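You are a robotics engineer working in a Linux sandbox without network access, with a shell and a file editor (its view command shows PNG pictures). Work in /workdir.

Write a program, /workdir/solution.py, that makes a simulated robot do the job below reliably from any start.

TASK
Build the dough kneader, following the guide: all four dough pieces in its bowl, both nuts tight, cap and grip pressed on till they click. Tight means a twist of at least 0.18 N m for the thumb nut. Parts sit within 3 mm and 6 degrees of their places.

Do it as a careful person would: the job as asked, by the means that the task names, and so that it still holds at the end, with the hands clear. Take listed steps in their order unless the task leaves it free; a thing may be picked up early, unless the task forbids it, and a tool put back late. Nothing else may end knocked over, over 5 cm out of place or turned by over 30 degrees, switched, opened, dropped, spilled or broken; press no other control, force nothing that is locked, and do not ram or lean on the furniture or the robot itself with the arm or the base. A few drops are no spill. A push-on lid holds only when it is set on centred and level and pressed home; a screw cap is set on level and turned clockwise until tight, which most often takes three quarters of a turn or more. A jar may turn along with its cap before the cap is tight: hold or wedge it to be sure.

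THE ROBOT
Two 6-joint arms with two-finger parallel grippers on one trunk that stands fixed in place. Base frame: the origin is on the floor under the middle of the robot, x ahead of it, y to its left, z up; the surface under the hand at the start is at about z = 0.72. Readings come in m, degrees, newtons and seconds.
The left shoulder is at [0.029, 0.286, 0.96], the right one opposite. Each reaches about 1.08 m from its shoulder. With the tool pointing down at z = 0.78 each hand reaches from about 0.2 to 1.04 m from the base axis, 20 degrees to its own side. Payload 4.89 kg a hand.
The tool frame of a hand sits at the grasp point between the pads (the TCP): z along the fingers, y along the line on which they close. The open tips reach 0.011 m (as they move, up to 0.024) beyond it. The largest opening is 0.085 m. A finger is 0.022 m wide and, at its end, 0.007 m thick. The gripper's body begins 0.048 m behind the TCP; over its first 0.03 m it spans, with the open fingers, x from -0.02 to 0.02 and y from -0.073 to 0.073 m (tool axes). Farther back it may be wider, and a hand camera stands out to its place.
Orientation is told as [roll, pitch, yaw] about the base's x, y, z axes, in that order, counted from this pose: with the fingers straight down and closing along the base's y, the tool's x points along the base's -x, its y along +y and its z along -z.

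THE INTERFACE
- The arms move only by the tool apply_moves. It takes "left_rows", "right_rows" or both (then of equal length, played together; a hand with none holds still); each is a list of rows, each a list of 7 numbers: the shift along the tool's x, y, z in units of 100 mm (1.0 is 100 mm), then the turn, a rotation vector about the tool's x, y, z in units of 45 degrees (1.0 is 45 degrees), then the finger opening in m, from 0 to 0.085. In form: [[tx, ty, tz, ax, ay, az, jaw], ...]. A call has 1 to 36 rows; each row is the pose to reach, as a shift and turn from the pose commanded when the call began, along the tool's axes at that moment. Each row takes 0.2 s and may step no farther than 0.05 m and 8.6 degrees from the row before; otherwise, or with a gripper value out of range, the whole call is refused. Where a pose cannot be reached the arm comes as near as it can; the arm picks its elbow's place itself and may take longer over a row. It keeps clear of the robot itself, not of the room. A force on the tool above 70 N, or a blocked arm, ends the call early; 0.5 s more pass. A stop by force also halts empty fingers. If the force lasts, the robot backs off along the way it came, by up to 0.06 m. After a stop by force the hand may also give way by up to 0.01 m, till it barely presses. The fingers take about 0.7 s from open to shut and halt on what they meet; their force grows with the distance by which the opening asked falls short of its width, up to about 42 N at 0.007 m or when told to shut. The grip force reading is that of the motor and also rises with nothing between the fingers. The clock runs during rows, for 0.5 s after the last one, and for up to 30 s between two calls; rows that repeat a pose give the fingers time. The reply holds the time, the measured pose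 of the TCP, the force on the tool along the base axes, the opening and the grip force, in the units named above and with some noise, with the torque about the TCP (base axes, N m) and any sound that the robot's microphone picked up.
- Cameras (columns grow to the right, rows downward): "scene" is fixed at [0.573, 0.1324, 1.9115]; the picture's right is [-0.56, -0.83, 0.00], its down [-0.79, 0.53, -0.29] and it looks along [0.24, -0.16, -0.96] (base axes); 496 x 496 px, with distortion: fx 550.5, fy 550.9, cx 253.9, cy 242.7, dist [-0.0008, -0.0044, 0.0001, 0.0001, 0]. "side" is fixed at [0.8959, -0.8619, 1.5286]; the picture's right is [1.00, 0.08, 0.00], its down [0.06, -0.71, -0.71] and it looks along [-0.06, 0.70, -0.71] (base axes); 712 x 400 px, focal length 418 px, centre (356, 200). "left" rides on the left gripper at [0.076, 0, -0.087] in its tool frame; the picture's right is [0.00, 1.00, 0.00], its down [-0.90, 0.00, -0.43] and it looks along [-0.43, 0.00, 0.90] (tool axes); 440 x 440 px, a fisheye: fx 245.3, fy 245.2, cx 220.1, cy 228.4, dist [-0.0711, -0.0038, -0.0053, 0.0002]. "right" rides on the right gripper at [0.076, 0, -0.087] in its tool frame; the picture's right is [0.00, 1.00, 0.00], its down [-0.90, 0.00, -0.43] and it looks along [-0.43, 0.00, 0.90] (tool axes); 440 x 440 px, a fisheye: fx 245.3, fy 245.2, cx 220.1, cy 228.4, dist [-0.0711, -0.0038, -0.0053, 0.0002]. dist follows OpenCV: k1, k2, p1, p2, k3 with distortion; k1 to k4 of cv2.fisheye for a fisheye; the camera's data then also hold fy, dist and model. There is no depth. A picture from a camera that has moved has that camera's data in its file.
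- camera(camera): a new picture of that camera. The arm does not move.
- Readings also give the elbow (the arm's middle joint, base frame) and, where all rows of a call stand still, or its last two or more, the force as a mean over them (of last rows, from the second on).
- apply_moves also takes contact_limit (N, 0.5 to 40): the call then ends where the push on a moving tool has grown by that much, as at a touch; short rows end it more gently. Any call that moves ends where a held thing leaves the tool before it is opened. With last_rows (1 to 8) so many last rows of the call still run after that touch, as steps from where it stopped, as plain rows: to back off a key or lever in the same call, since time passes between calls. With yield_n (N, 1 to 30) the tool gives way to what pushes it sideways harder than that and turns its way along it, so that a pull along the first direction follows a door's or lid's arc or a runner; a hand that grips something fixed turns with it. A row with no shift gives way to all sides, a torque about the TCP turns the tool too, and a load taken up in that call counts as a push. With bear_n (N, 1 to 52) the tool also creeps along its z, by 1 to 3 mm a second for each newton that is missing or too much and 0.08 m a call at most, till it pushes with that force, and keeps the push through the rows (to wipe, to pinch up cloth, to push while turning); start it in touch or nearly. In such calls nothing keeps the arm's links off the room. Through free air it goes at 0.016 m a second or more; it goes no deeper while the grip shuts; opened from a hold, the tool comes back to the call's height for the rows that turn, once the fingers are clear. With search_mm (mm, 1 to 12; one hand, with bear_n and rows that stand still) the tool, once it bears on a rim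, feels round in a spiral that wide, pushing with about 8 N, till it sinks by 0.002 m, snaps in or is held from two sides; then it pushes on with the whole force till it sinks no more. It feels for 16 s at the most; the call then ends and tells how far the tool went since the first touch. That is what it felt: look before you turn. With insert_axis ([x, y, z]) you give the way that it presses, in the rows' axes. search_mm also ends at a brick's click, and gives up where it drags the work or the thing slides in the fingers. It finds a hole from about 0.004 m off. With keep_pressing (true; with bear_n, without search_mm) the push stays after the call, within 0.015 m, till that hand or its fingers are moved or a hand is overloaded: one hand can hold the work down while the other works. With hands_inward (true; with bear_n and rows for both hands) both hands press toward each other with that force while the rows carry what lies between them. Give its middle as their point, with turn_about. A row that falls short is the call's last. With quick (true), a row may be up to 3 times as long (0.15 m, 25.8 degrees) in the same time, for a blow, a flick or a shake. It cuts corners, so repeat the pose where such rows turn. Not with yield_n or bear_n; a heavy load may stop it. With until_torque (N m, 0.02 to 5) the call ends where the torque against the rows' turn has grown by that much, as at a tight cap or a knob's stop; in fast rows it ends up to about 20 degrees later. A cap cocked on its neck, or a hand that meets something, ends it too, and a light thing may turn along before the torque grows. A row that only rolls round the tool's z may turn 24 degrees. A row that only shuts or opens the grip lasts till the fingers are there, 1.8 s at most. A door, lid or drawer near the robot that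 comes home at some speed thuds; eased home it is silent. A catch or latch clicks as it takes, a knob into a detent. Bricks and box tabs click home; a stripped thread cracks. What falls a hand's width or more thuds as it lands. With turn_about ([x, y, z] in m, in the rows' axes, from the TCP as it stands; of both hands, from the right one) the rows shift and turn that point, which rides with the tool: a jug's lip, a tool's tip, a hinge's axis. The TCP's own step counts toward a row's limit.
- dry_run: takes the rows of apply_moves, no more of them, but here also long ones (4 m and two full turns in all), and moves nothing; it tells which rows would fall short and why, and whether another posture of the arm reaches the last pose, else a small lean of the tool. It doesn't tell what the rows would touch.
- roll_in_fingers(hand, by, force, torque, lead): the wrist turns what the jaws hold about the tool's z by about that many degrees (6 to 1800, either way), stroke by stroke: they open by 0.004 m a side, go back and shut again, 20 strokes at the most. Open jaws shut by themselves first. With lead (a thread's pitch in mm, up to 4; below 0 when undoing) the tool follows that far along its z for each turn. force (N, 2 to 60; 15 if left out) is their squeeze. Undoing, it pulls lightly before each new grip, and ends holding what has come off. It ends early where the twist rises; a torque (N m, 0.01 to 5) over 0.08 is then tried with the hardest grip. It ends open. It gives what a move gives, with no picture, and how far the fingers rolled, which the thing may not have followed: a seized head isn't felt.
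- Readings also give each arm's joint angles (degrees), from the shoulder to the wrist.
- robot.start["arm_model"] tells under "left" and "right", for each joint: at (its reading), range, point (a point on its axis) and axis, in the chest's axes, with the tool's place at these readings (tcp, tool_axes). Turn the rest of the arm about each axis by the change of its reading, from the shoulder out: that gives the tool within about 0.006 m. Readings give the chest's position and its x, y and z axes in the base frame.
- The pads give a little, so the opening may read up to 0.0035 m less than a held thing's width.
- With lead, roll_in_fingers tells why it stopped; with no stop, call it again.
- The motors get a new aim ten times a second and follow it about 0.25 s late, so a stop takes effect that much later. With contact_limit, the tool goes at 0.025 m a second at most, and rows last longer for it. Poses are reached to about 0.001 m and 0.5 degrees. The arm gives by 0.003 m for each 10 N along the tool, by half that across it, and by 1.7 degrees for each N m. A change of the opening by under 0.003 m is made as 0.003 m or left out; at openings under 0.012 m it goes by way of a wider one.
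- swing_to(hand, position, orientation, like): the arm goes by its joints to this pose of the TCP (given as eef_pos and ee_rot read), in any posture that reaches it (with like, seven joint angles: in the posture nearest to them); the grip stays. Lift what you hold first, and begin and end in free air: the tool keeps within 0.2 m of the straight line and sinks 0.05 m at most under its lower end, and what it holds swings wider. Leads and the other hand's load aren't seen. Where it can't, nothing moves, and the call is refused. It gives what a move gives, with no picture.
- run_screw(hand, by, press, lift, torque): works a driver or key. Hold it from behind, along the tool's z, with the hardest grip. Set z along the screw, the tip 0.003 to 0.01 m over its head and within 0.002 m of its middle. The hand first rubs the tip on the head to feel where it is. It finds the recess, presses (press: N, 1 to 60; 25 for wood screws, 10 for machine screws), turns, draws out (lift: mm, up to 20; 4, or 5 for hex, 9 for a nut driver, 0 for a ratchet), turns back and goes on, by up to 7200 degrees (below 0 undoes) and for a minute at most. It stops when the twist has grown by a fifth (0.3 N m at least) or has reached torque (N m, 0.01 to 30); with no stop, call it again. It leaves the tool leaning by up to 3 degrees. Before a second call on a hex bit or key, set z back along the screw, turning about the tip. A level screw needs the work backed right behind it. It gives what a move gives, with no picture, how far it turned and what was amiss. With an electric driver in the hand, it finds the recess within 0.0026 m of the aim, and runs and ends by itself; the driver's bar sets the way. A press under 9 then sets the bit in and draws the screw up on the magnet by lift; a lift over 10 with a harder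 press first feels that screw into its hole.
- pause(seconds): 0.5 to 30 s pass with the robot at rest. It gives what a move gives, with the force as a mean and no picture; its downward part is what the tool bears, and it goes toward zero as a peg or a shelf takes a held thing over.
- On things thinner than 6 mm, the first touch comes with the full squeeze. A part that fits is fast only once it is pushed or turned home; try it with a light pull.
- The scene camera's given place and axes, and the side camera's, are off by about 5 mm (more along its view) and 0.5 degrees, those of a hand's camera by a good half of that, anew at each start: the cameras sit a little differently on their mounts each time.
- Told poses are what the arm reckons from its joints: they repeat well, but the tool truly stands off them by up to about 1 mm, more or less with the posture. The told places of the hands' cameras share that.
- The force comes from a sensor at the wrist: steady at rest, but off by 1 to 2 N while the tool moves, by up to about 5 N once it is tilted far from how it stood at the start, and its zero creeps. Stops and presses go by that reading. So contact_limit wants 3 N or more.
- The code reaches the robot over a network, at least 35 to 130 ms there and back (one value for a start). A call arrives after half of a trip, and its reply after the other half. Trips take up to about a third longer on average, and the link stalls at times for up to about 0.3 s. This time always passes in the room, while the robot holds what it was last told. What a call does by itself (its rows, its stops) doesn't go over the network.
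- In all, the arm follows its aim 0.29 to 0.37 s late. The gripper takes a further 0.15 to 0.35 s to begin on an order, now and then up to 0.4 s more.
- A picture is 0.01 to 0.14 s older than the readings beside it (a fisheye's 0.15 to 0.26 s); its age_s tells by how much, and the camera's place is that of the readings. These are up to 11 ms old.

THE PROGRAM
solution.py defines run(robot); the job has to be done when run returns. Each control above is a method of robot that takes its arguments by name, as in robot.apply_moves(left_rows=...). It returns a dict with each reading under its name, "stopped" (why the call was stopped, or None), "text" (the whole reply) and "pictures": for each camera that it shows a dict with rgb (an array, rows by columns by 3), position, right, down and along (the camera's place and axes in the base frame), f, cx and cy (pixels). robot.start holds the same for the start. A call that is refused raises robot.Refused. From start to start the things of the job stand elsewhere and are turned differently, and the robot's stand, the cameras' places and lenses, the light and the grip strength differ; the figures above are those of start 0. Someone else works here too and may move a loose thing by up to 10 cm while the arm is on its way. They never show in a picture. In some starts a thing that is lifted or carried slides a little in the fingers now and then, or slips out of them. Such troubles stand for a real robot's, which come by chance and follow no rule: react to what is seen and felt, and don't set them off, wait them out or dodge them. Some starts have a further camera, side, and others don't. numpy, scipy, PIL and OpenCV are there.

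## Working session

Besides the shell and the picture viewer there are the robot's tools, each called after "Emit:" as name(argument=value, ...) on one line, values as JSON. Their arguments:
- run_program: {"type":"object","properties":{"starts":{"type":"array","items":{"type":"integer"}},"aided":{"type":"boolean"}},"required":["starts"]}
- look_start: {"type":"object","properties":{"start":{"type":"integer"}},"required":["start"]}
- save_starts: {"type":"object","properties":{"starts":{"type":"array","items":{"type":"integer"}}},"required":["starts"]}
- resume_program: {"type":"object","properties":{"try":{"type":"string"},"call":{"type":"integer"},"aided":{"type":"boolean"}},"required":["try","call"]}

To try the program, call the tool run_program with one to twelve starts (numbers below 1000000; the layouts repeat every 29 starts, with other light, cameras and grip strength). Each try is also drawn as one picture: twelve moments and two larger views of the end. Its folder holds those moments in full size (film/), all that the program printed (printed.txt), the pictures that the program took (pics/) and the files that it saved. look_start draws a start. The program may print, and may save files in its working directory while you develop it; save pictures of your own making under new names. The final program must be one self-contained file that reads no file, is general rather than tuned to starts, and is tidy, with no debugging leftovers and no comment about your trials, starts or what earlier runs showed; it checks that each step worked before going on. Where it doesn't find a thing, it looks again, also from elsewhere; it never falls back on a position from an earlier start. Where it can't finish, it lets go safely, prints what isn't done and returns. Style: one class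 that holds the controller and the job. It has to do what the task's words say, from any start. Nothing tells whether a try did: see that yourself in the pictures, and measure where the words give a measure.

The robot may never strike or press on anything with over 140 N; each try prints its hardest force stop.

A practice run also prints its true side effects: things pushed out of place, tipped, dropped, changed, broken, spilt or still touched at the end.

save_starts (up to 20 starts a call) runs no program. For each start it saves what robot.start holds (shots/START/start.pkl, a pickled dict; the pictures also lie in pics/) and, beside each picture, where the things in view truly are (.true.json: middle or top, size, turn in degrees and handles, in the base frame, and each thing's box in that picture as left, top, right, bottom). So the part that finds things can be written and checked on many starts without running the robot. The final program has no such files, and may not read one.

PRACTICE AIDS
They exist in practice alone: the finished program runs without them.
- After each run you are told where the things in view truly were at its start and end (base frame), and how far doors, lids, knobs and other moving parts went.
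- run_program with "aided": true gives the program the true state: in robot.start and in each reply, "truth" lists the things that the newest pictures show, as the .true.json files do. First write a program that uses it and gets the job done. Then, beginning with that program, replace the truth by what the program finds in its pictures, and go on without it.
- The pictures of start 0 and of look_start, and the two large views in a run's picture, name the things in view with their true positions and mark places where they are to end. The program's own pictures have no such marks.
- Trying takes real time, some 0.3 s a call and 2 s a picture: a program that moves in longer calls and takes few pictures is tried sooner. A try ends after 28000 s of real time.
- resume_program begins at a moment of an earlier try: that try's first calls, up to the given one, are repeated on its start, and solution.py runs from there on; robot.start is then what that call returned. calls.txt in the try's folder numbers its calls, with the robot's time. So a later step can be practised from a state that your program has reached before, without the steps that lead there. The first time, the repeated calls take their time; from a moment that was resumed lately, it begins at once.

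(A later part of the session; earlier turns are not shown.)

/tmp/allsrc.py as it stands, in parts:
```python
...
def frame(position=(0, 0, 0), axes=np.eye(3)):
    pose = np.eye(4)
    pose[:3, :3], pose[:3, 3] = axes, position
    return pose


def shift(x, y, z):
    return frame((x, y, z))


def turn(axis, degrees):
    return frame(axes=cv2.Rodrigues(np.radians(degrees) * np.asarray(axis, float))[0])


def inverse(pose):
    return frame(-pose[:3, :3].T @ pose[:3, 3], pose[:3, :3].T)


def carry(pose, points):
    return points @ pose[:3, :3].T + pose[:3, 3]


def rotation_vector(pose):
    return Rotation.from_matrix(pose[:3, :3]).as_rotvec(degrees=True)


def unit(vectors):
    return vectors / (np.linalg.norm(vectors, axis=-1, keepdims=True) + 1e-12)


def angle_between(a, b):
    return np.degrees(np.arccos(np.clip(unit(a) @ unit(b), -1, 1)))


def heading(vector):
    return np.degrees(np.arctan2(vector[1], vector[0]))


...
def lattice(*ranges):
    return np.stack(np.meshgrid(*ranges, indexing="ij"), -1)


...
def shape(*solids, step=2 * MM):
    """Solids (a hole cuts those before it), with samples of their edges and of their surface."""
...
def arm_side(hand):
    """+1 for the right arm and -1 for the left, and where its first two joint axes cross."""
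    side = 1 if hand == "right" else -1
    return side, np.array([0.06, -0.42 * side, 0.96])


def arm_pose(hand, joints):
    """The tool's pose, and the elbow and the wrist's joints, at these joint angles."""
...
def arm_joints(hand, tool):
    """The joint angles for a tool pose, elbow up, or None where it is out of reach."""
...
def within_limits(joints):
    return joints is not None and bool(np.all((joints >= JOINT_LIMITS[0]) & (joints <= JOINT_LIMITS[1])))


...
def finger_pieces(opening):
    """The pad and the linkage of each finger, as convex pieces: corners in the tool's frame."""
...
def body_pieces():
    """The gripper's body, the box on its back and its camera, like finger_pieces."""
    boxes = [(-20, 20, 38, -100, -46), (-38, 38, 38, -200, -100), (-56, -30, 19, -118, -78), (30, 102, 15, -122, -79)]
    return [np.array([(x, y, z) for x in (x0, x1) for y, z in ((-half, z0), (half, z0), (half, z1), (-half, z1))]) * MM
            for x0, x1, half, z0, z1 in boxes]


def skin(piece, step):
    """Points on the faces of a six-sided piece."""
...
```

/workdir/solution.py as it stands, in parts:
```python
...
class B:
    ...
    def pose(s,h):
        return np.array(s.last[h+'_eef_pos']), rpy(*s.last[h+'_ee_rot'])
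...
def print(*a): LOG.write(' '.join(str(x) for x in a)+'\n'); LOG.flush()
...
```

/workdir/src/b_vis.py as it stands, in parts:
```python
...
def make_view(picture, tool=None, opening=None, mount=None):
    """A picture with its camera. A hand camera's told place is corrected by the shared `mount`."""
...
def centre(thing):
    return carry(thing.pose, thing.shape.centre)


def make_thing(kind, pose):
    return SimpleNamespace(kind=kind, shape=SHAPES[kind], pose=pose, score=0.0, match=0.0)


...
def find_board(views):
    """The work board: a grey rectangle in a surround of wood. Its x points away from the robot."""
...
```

View /workdir/v/a.png

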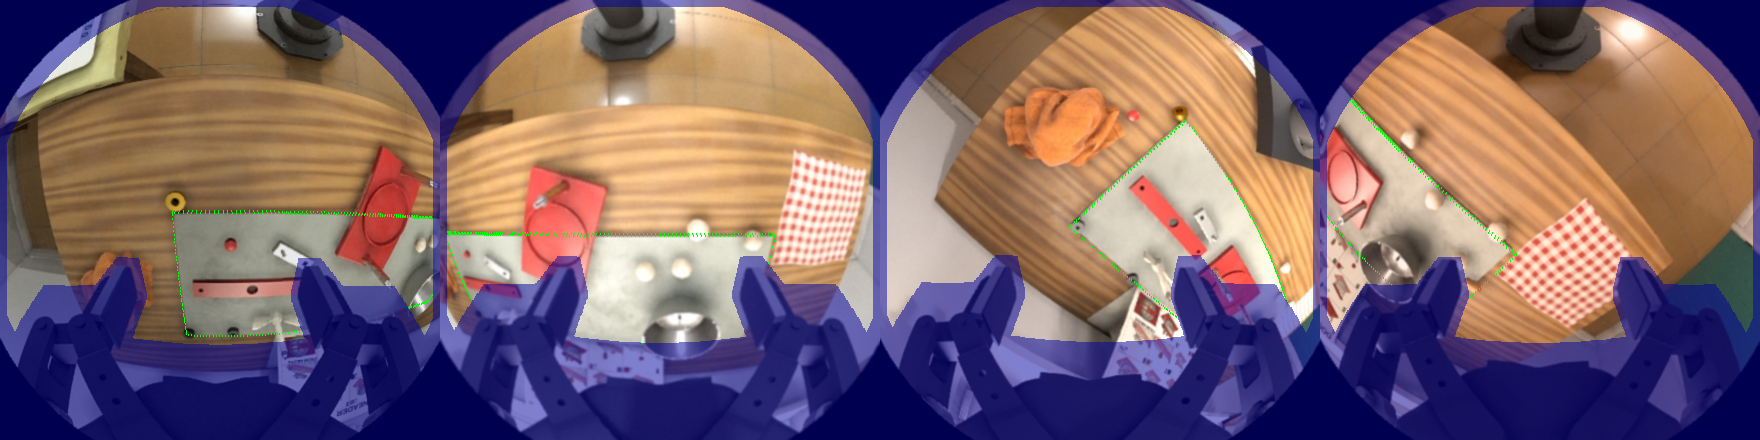

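```bash
cd /workdir; cat > src/c_map.py <<'E'


# ---------------------------------------------------------------- the height map

CELL = 2 * MM
MAP_CORNER = np.array([-0.42, -0.76])
MAP_CELLS = (400, 760)
GUIDE_HALF_WIDTH, GUIDE_SLOPE, GUIDE_HEIGHT = 0.235, 1.7, 0.28


def map_points():
    return lattice(*(corner + CELL * np.arange(n) for corner, n in zip(MAP_CORNER, MAP_CELLS)))


def map_cells(local):
    cells = np.rint((local[..., :2] - MAP_CORNER) / CELL).astype(int)
    return cells[..., 0].clip(0, MAP_CELLS[0] - 1), cells[..., 1].clip(0, MAP_CELLS[1] - 1)


def ground_heights():
    """The table, the board, and room for the guide that leans behind it, in the board's frame."""
    x, y = np.moveaxis(map_points(), -1, 0)
    heights = BOARD_SIZE[2] * ((abs(x) < BOARD_SIZE[0] / 2) & (abs(y) < BOARD_SIZE[1] / 2))
    guide = np.clip((x - BOARD_SIZE[0] / 2) * GUIDE_SLOPE, 0, GUIDE_HEIGHT) * (abs(y) < GUIDE_HALF_WIDTH)
    return np.maximum(heights, guide).astype(np.float32)


def widened(heights, margin):
    size = 2 * round(margin / CELL) + 1
    return cv2.dilate(heights, cv2.getStructuringElement(cv2.MORPH_ELLIPSE, (size, size)))


def make_relief(board, ground, things):
    """Heights of all that stands about, widened a little for close work and more for travel."""
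    heights = ground.copy()
    to_board = inverse(board.pose)
    for thing in things:
        local = carry(to_board @ thing.pose, thing.shape.cloud)
        np.maximum.at(heights, map_cells(local), local[:, 2].astype(np.float32))
    return SimpleNamespace(
        to_board=to_board, exact=heights, near=widened(heights, 4 * MM), far=widened(heights, 22 * MM) + 12 * MM)


def headroom(relief, heights, points):
    local = carry(relief.to_board, points)
    return np.min(local[..., 2] - heights[map_cells(local)])


BODY_POINTS = np.concatenate([skin(piece, 10 * MM) for piece in body_pieces()])
ARM_SHELL = np.array([(0, 0, -52)] + [(35 * np.cos(a), 35 * np.sin(a), -38) for a in np.arange(6) * np.pi / 3]) * MM


def hand_points(*openings):
    """Points on the gripper at these openings, in the tool's frame."""
    return np.concatenate([skin(piece, 6 * MM) for opening in openings for piece in finger_pieces(opening)] + [BODY_POINTS])


def arm_clearance(hand, joints, points, relief, heights):
    """The least height of the arm, and of these points of its tool, over the relief."""
    tool, links = arm_pose(hand, joints)
    links = np.vstack([links, carry(tool, -0.2 * Z)])
    axis = np.linspace(links[:-1], links[1:], 7).reshape(-1, 1, 3)
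    return min(headroom(relief, heights, carry(tool, points)), headroom(relief, relief.far, axis + ARM_SHELL))
E
cat > src/e_ctl.py <<'E'


# ---------------------------------------------------------------- the controller and the job

WIDE_OPEN = 0.085


class Setback(Exception):
    """A step went wrong in a way that calls for a new look and another try."""


class KneaderBuilder:
    def __init__(self, robot):
        self.robot = robot
        self.readings = dict(robot.start)
        self.opening = {hand: WIDE_OPEN for hand in HANDS}
        self.mounts = {hand: np.eye(4) for hand in HANDS}
        self.parked = {hand: False for hand in HANDS}
        self.board = None
        self.ground = ground_heights()
        self.things = []
        self.held = None
        self.in_hand = np.eye(4)

    # ------------------------------------------------------------ readings and plain moves

    def call(self, control, **arguments):
        reply = getattr(self.robot, control)(**arguments)
        self.readings.update(reply)
        return reply

    def tool(self, hand):
        axes = Rotation.from_euler("xyz", self.readings[hand + "_ee_rot"], degrees=True).as_matrix()
        return frame(self.readings[hand + "_eef_pos"], axes) @ TOOL_DOWN

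    def joints(self, hand):
        return np.delete(self.readings[hand + "_joint angles"], 2)

    def width(self, hand):
        return self.readings[hand + "_gripper_width"]

    def follow(self, hand, poses, **options):
        """Takes the tool through these poses. Returns the last reply."""
        for first in range(0, len(poses), 36):
            steps = inverse(self.tool(hand)) @ np.array(poses[first:first + 36])
            rows = [[*(step[:3, 3] / 0.1), *(rotation_vector(step) / 45), self.opening[hand]] for step in steps]
            reply = self.call("apply_moves", **{hand + "_rows": np.round(rows, 5).tolist()}, **options)
            if reply["stopped"]:
                break
        return reply

    def line(self, hand, goal, step=0.03, rest=1, **options):
        start = self.tool(hand)
        way, swing = goal[:3, 3] - start[:3, 3], rotation_vector(inverse(start) @ goal)
        count = int(max(np.linalg.norm(way) / step, np.linalg.norm(swing) / 7)) + 1
        poses = [frame(k / count * way) @ start @ turn(swing, k / count) for k in range(1, count + 1)]
        return self.follow(hand, poses + [goal] * rest, **options)

    def stand(self, hand, rows, **options):
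        return self.follow(hand, [self.tool(hand)] * rows, **options)

    def set_fingers(self, hand, opening):
        self.opening[hand] = float(opening)
        self.stand(hand, 3)
        return self.width(hand)

    def picture(self, hand):
        picture = self.call("camera", camera=hand)["pictures"][hand]
        return make_view(picture, self.tool(hand), self.width(hand), self.mounts[hand])

    # ------------------------------------------------------------ travel

    def relief(self, *left_out):
        things = [thing for thing in self.things if not any(thing is other for other in (self.held, *left_out))]
        return make_relief(self.board, self.ground, things)

    def bulk(self, hand):
        """Points of the gripper and of what it holds, in the tool's frame."""
        points = hand_points(self.width(hand), self.opening[hand])
        if self.held:
            points = np.concatenate([points, carry(self.in_hand, self.held.shape.cloud[::5])])
        return points

    @staticmethod
    def raised(hand, joints, height):
        """The joints that bring the tool higher, and as much nearer to the shoulder as that takes."""
        tool = arm_pose(hand, joints)[0]
        inward = unit((arm_side(hand)[1] - tool[:3, 3]) * [1, 1, 0])
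        for nearer in np.arange(0, 0.2, 0.01):
            higher = arm_joints(hand, frame(height * Z + nearer * inward) @ tool)
            if within_limits(higher):
                return higher
        return joints

    @staticmethod
    def sweep(hand, start, goal):
        """Joint angles from the start to the goal, in steps that fit a row."""
        count = int(np.abs(goal - start).max() / 8) + 1
        while True:
            path = np.linspace(start, goal, count + 1)
            poses = [arm_pose(hand, joints)[0] for joints in path]
            steps = [inverse(a) @ b for a, b in zip(poses, poses[1:])]
            excess = max(max(np.linalg.norm(s[:3, 3]) / 0.045, np.linalg.norm(rotation_vector(s)) / 8) for s in steps)
            if excess <= 1:
                return list(path[1:])
            count = int(count * excess) + 1

    def travel(self, hand, goal):
        """Takes the tool to a pose in free air, over whatever stands in the way."""
        other = HANDS[hand == "right"]
        if not self.parked[other]:
            self.park(other)
        self.parked[hand] = False
        relief, points = self.relief(), self.bulk(hand)
        start, end = self.joints(hand), arm_joints(hand, goal)
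        routes = []
        for height in np.arange(0, 0.25, 0.03):
            up, over = self.raised(hand, start, height), self.raised(hand, end, height)
            across = self.sweep(hand, up, over)
            path = self.sweep(hand, start, up) + across + self.sweep(hand, over, end) if height else across
            routes.append((min(arm_clearance(hand, q, points, relief, relief.far) for q in [up] + across), path))
            if routes[-1][0] > -MM:
                break
        poses = [arm_pose(hand, joints)[0] for joints in max(routes, key=lambda route: route[0])[1]]
        for first in range(0, len(poses), 18):
            rest = [goal] * 2 if first + 18 >= len(poses) else []
            self.expect_free(self.follow(hand, poses[first:first + 18] + rest))

    @staticmethod
    def expect_free(reply):
        if reply["stopped"]:
            raise Setback(reply["stopped"])

    def park(self, hand):
        other = HANDS[hand == "right"]
        was_parked, self.parked[other] = self.parked[other], True
        self.opening[hand] = WIDE_OPEN
        try:
            self.travel(hand, shift(0.45, -0.52 * arm_side(hand)[0], 1.05) @ TOOL_DOWN)
        finally:
            self.parked[other] = was_parked
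        self.parked[hand] = True

    # ------------------------------------------------------------ looking

    @staticmethod
    def nearer_hand(point):
        return min(HANDS, key=lambda hand: np.linalg.norm((point - arm_side(hand)[1])[:2]))

    def viewpoints(self, hand, target, distance, relief, slants):
        """Free tool poses whose camera sees the target: (azimuth, line of sight, pose, joints)."""
        found, points = [], self.bulk(hand)
        aim = CAMERA_PITCH - 6
        sight = carry(turn(Y, -aim), Z)
        for azimuth, slant in itertools.product(range(-180, 180, 15), slants):
            tool = frame(target) @ turn(Z, azimuth) @ turn(Y, aim - slant) @ TOOL_DOWN @ frame(-distance * sight - CAMERA_PLACE)
            joints = arm_joints(hand, tool)
            if within_limits(joints) and arm_clearance(hand, joints, points, relief, relief.far) > 0:
                found.append(SimpleNamespace(azimuth=azimuth, sight=tool[:3, :3] @ sight, tool=tool, joints=joints))
        return found

    def survey_views(self, twist):
        """Pictures of the whole work area from above, each place from two sides."""
        views = []
        facing = heading(self.board.pose[:3, 0]) + twist
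        stops = []
        for column, y in enumerate(np.linspace(0.42, -0.42, 5)):
            side = 1 if column % 2 else -1
            for x, azimuth in ((0.08, 45 * side), (0.08, -45 * side), (-0.18, -90 * side), (-0.18, 120 * side))[::side]:
                stops.append((carry(self.board.pose, np.array([x, y, 0])), facing + azimuth))
        for hand in HANDS[::-1]:
            relief = self.relief()
            for target, azimuth in stops:
                if self.nearer_hand(target) == hand:
                    self.opening[hand] = WIDE_OPEN
                    choices = self.viewpoints(hand, target, 0.31, relief, (15, 25, 35, 45))
                    if choices:
                        best = max(choices, key=lambda c: np.cos(np.radians(c.azimuth - azimuth)) - 1.5 * c.sight[2])
                        self.travel(hand, best.tool)
                        views.append(self.picture(hand))
        return views

    def find_work_area(self):
        views = [make_view(picture, self.tool(name), self.width(name)) if name in HANDS else make_view(picture)
                 for name, picture in self.readings["pictures"].items()]
        self.board = find_board(views)
E
cat > dev/z_survey.py <<'E'

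import pickle,time
def run(robot):
    b=KneaderBuilder(robot); REC=[]; t0=time.time()
    def picture(hand):
        r=b.call('camera',camera=hand); p=r['pictures'][hand]
        REC.append(dict(p=p,tool=b.tool(hand),w=b.width(hand),hand=hand,truth=r.get('truth')))
    b.picture=picture
    b.find_work_area(); b.ground=np.maximum(b.ground,0.15)
    b.survey_views(0)
    pickle.dump(dict(views=REC,board=b.board.pose,start=dict(robot.start)),open('survey.pkl','wb'))
    print(len(REC),time.time()-t0)
E
cat src/[a-e]_*.py dev/z_survey.py > solution.py
```

```text
(no output)
```

Emit:
run_program(starts=[29,30], aided=true)

```text
start 29: the program ran to its end; ended at 103 s after 50 calls; force stops 0; side effects: none; picture: runs/011_start29/film.png
truly, at the start (base frame, m): kneader base middle [0.747, -0.055, 0.796], turned -19.0 degrees; kneader bowl middle [0.969, 0.199, 0.769], turned -100.0 degrees; dough paddle middle [1.017, -0.275, 0.797], turned -90.0 degrees; dough piece middle [0.739, 0.224, 0.739], turned 81.0 degrees; dough piece middle [0.761, 0.337, 0.745], turned 176.0 degrees; dough piece middle [0.822, 0.196, 0.745], turned 50.0 degrees; dough piece middle [0.83, 0.124, 0.745], turned 120.0 degrees; cross bar middle [0.922, -0.34, 0.735], turned -90.0 degrees; brass bush middle [0.731, -0.483, 0.73], turned -12.0 degrees; crank arm middle [0.843, -0.263, 0.747], turned -120.0 degrees; thumb nut middle [1.061, -0.375, 0.738], turned 101.0 degrees; thumb nut middle [1.067, -0.484, 0.738], turned 68.0 degrees; red cap middle [0.817, -0.387, 0.736], turned -35.0 degrees; wooden grip middle [0.881, 0.38, 0.741], turned 93.0 degrees
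truly, at the end (base frame, m): kneader base middle [0.747, -0.055, 0.796], turned -19.0 degrees; kneader bowl middle [0.969, 0.199, 0.769], turned -100.0 degrees; dough paddle middle [1.017, -0.275, 0.797], turned -90.0 degrees; dough piece middle [0.739, 0.224, 0.739], turned 81.0 degrees; dough piece middle [0.761, 0.337, 0.745], turned 176.0 degrees; dough piece middle [0.822, 0.196, 0.745], turned 50.0 degrees; dough piece middle [0.83, 0.124, 0.745], turned 120.0 degrees; cross bar middle [0.922, -0.34, 0.735], turned -90.0 degrees; brass bush middle [0.731, -0.483, 0.73], turned -12.0 degrees; crank arm middle [0.843, -0.263, 0.747], turned -120.0 degrees; thumb nut middle [1.061, -0.375, 0.738], turned 101.0 degrees; thumb nut middle [1.067, -0.484, 0.738], turned 68.0 degrees; red cap middle [0.817, -0.387, 0.736], turned -35.0 degrees; wooden grip middle [0.881, 0.38, 0.741], turned 93.0 degrees; orange t-shirt middle [0.943, -0.646, 0.752], its own corners (two of the hem, then the upper outer ends) [[0.864, -0.651, 0.721], [0.936, -0.642, 0.721], [0.992, -0.744, 0.721], [0.888, -0.569, 0.721]], the middle of its top edge [1.027, -0.668, 0.725], 21% lying open; napkin middle [0.712, 0.538, 0.72], its own corners [[0.578, 0.675, 0.721], [0.574, 0.414, 0.721], [0.837, 0.407, 0.721], [0.841, 0.667, 0.722]], 100% lying open
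truly, parts that move: kitchen scale tare button slides from 0 (shut) to 2 (open) mm: -0 at the start, -0 to -0 on the way, -0 at the end
20 67.83557343482971

start 30: the program ran to its end; ended at 105 s after 48 calls; force stops 0; side effects: none; picture: runs/011_start30/film.png
truly, at the start (base frame, m): kneader base middle [0.546, -0.546, 0.798], turned -135.0 degrees; kneader bowl middle [0.769, -0.408, 0.769], turned -135.0 degrees; dough paddle middle [0.454, -0.772, 0.797], turned -135.0 degrees; dough piece middle [0.694, -0.143, 0.74], turned -46.0 degrees; dough piece middle [0.764, -0.233, 0.745], turned -144.0 degrees; dough piece middle [0.623, -0.268, 0.745], turned -54.0 degrees; dough piece middle [0.493, -0.312, 0.737], turned 5.0 degrees; cross bar middle [0.341, -0.751, 0.735], turned -135.0 degrees; brass bush middle [0.109, -0.751, 0.734], turned -60.0 degrees; crank arm middle [0.35, -0.666, 0.747], turned 38.0 degrees; thumb nut middle [0.489, -0.832, 0.738], turned -62.0 degrees; thumb nut middle [0.351, -0.956, 0.738], turned -103.0 degrees; red cap middle [0.12, -0.845, 0.727], turned -68.0 degrees; wooden grip middle [0.832, -0.216, 0.741], turned 153.0 degrees; grey work board middle [0.546, -0.546, 0.724], turned -135.0 degrees
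truly, at the end (base frame, m): kneader base middle [0.546, -0.546, 0.798], turned -135.0 degrees; kneader bowl middle [0.769, -0.408, 0.769], turned -135.0 degrees; dough paddle middle [0.454, -0.772, 0.797], turned -135.0 degrees; dough piece middle [0.694, -0.143, 0.74], turned -46.0 degrees; dough piece middle [0.764, -0.233, 0.745], turned -144.0 degrees; dough piece middle [0.623, -0.268, 0.745], turned -54.0 degrees; dough piece middle [0.493, -0.312, 0.737], turned 5.0 degrees; cross bar middle [0.341, -0.751, 0.735], turned -135.0 degrees; brass bush middle [0.109, -0.751, 0.734], turned -60.0 degrees; crank arm middle [0.35, -0.666, 0.747], turned 38.0 degrees; thumb nut middle [0.489, -0.832, 0.738], turned -62.0 degrees; thumb nut middle [0.351, -0.956, 0.738], turned -103.0 degrees; red cap middle [0.12, -0.845, 0.727], turned -68.0 degrees; wooden grip middle [0.832, -0.216, 0.741], turned 153.0 degrees; orange t-shirt middle [0.14, -0.982, 0.752], its own corners (two of the hem, then the upper outer ends) [[0.08, -0.929, 0.721], [0.137, -0.974, 0.721], [0.105, -1.086, 0.721], [0.155, -0.889, 0.721]], the middle of its top edge [0.183, -1.057, 0.725], 21% lying open
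20 68.65948414802551
```

```bash
cd /workdir; python3 - <<'E'
p='src/e_ctl.py'; s=open(p).read()
s=s.replace('''    def survey_views(self''','''    def close_views(self, hand, thing, count=3):
        """Pictures of a thing from near by, and from as different sides as the arm can reach."""
        target, relief, rest = centre(thing), self.relief(), self.relief(thing)
        choices = []
        for farther in (0, 0.04, 0.08, 0.14):
            distance = 0.15 + 1.1 * thing.shape.radius + farther
            for choice in self.viewpoints(hand, target, distance, relief, (15, 30, 45)):
                ray = target - np.arange(0.02, distance, 0.004)[:, None] * choice.sight
                choice.flaw = 200 * farther + 100 * (headroom(rest, rest.near, ray) < 0)
                choice.flaw += 0.04 * np.abs(choice.joints - self.joints(hand)).max()
                choices.append(choice)
            if len(choices) > 40:
                break
        if not choices:
            raise Setback("no place to look from")
        chosen = [min(choices, key=lambda choice: choice.flaw + abs(angle_between(choice.sight, -Z) - 40) / 3)]
        while len(chosen) < count:
            chosen.append(max(choices, key=lambda choice: min(
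                55, *(angle_between(choice.sight, other.sight) for other in chosen)) - choice.flaw))
        chosen.sort(key=lambda choice: choice.joints[5])
        if abs(chosen[-1].joints[5] - self.joints(hand)[5]) < abs(chosen[0].joints[5] - self.joints(hand)[5]):
            chosen.reverse()
        views = []
        for choice in chosen:
            self.travel(hand, choice.tool)
            views.append(self.picture(hand))
        return views

    def survey_views(self''')
open(p,'w').write(s)
E
cat > dev/z_survey.py <<'E'

import pickle,time
NAMES={'kneader base':'base','kneader bowl':'bowl','dough paddle':'paddle','dough piece':'dough','cross bar':'bar','brass bush':'bush','crank arm':'crank','thumb nut':'nut','red cap':'cap','wooden grip':'grip'}
def run(robot):
    b=KneaderBuilder(robot); REC=[]; t0=time.time(); tag=['survey']
    def picture(hand):
        r=b.call('camera',camera=hand); p=r['pictures'][hand]
        REC.append(dict(p=p,tool=b.tool(hand),w=b.width(hand),hand=hand,truth=r.get('truth'),tag=tag[0]))
    b.picture=picture
    b.find_work_area(); g=b.ground; b.ground=np.maximum(b.ground,0.15)
    b.survey_views(0)
    T=[]
    for r in REC:
        for t in r['truth']:
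            if t['name'] in NAMES and not any(u['name']==t['name'] and np.linalg.norm(np.subtract(u['centre'],t['centre']))<0.02 for u in T): T.append(t)
    for t in T:
        k=NAMES[t['name']]; b.things.append(make_thing(k,frame(t['centre'])@turn(Z,t['yaw'])@frame(-SHAPES[k].centre)))
    b.ground=g; x,y=np.moveaxis(map_points(),-1,0); b.ground[(y<-0.48)&(x>-0.12)]=0.12
    nd=0
    for i,t in sorted(enumerate(b.things),key=lambda a:-carry(inverse(b.board.pose),a[1].pose[:3,3])[1]):
        if t.kind=='dough':
            nd+=1
            if nd>1: continue
        tag[0]=i
        try: b.close_views(b.nearer_hand(centre(t)),t)
        except Setback as e: print(t.kind,e)
    pickle.dump(dict(views=REC,board=b.board.pose,start=dict(robot.start),things=T),open('survey.pkl','wb'))
E
cat src/[a-e]_*.py dev/z_survey.py > solution.py
```

```text
(no output)
```

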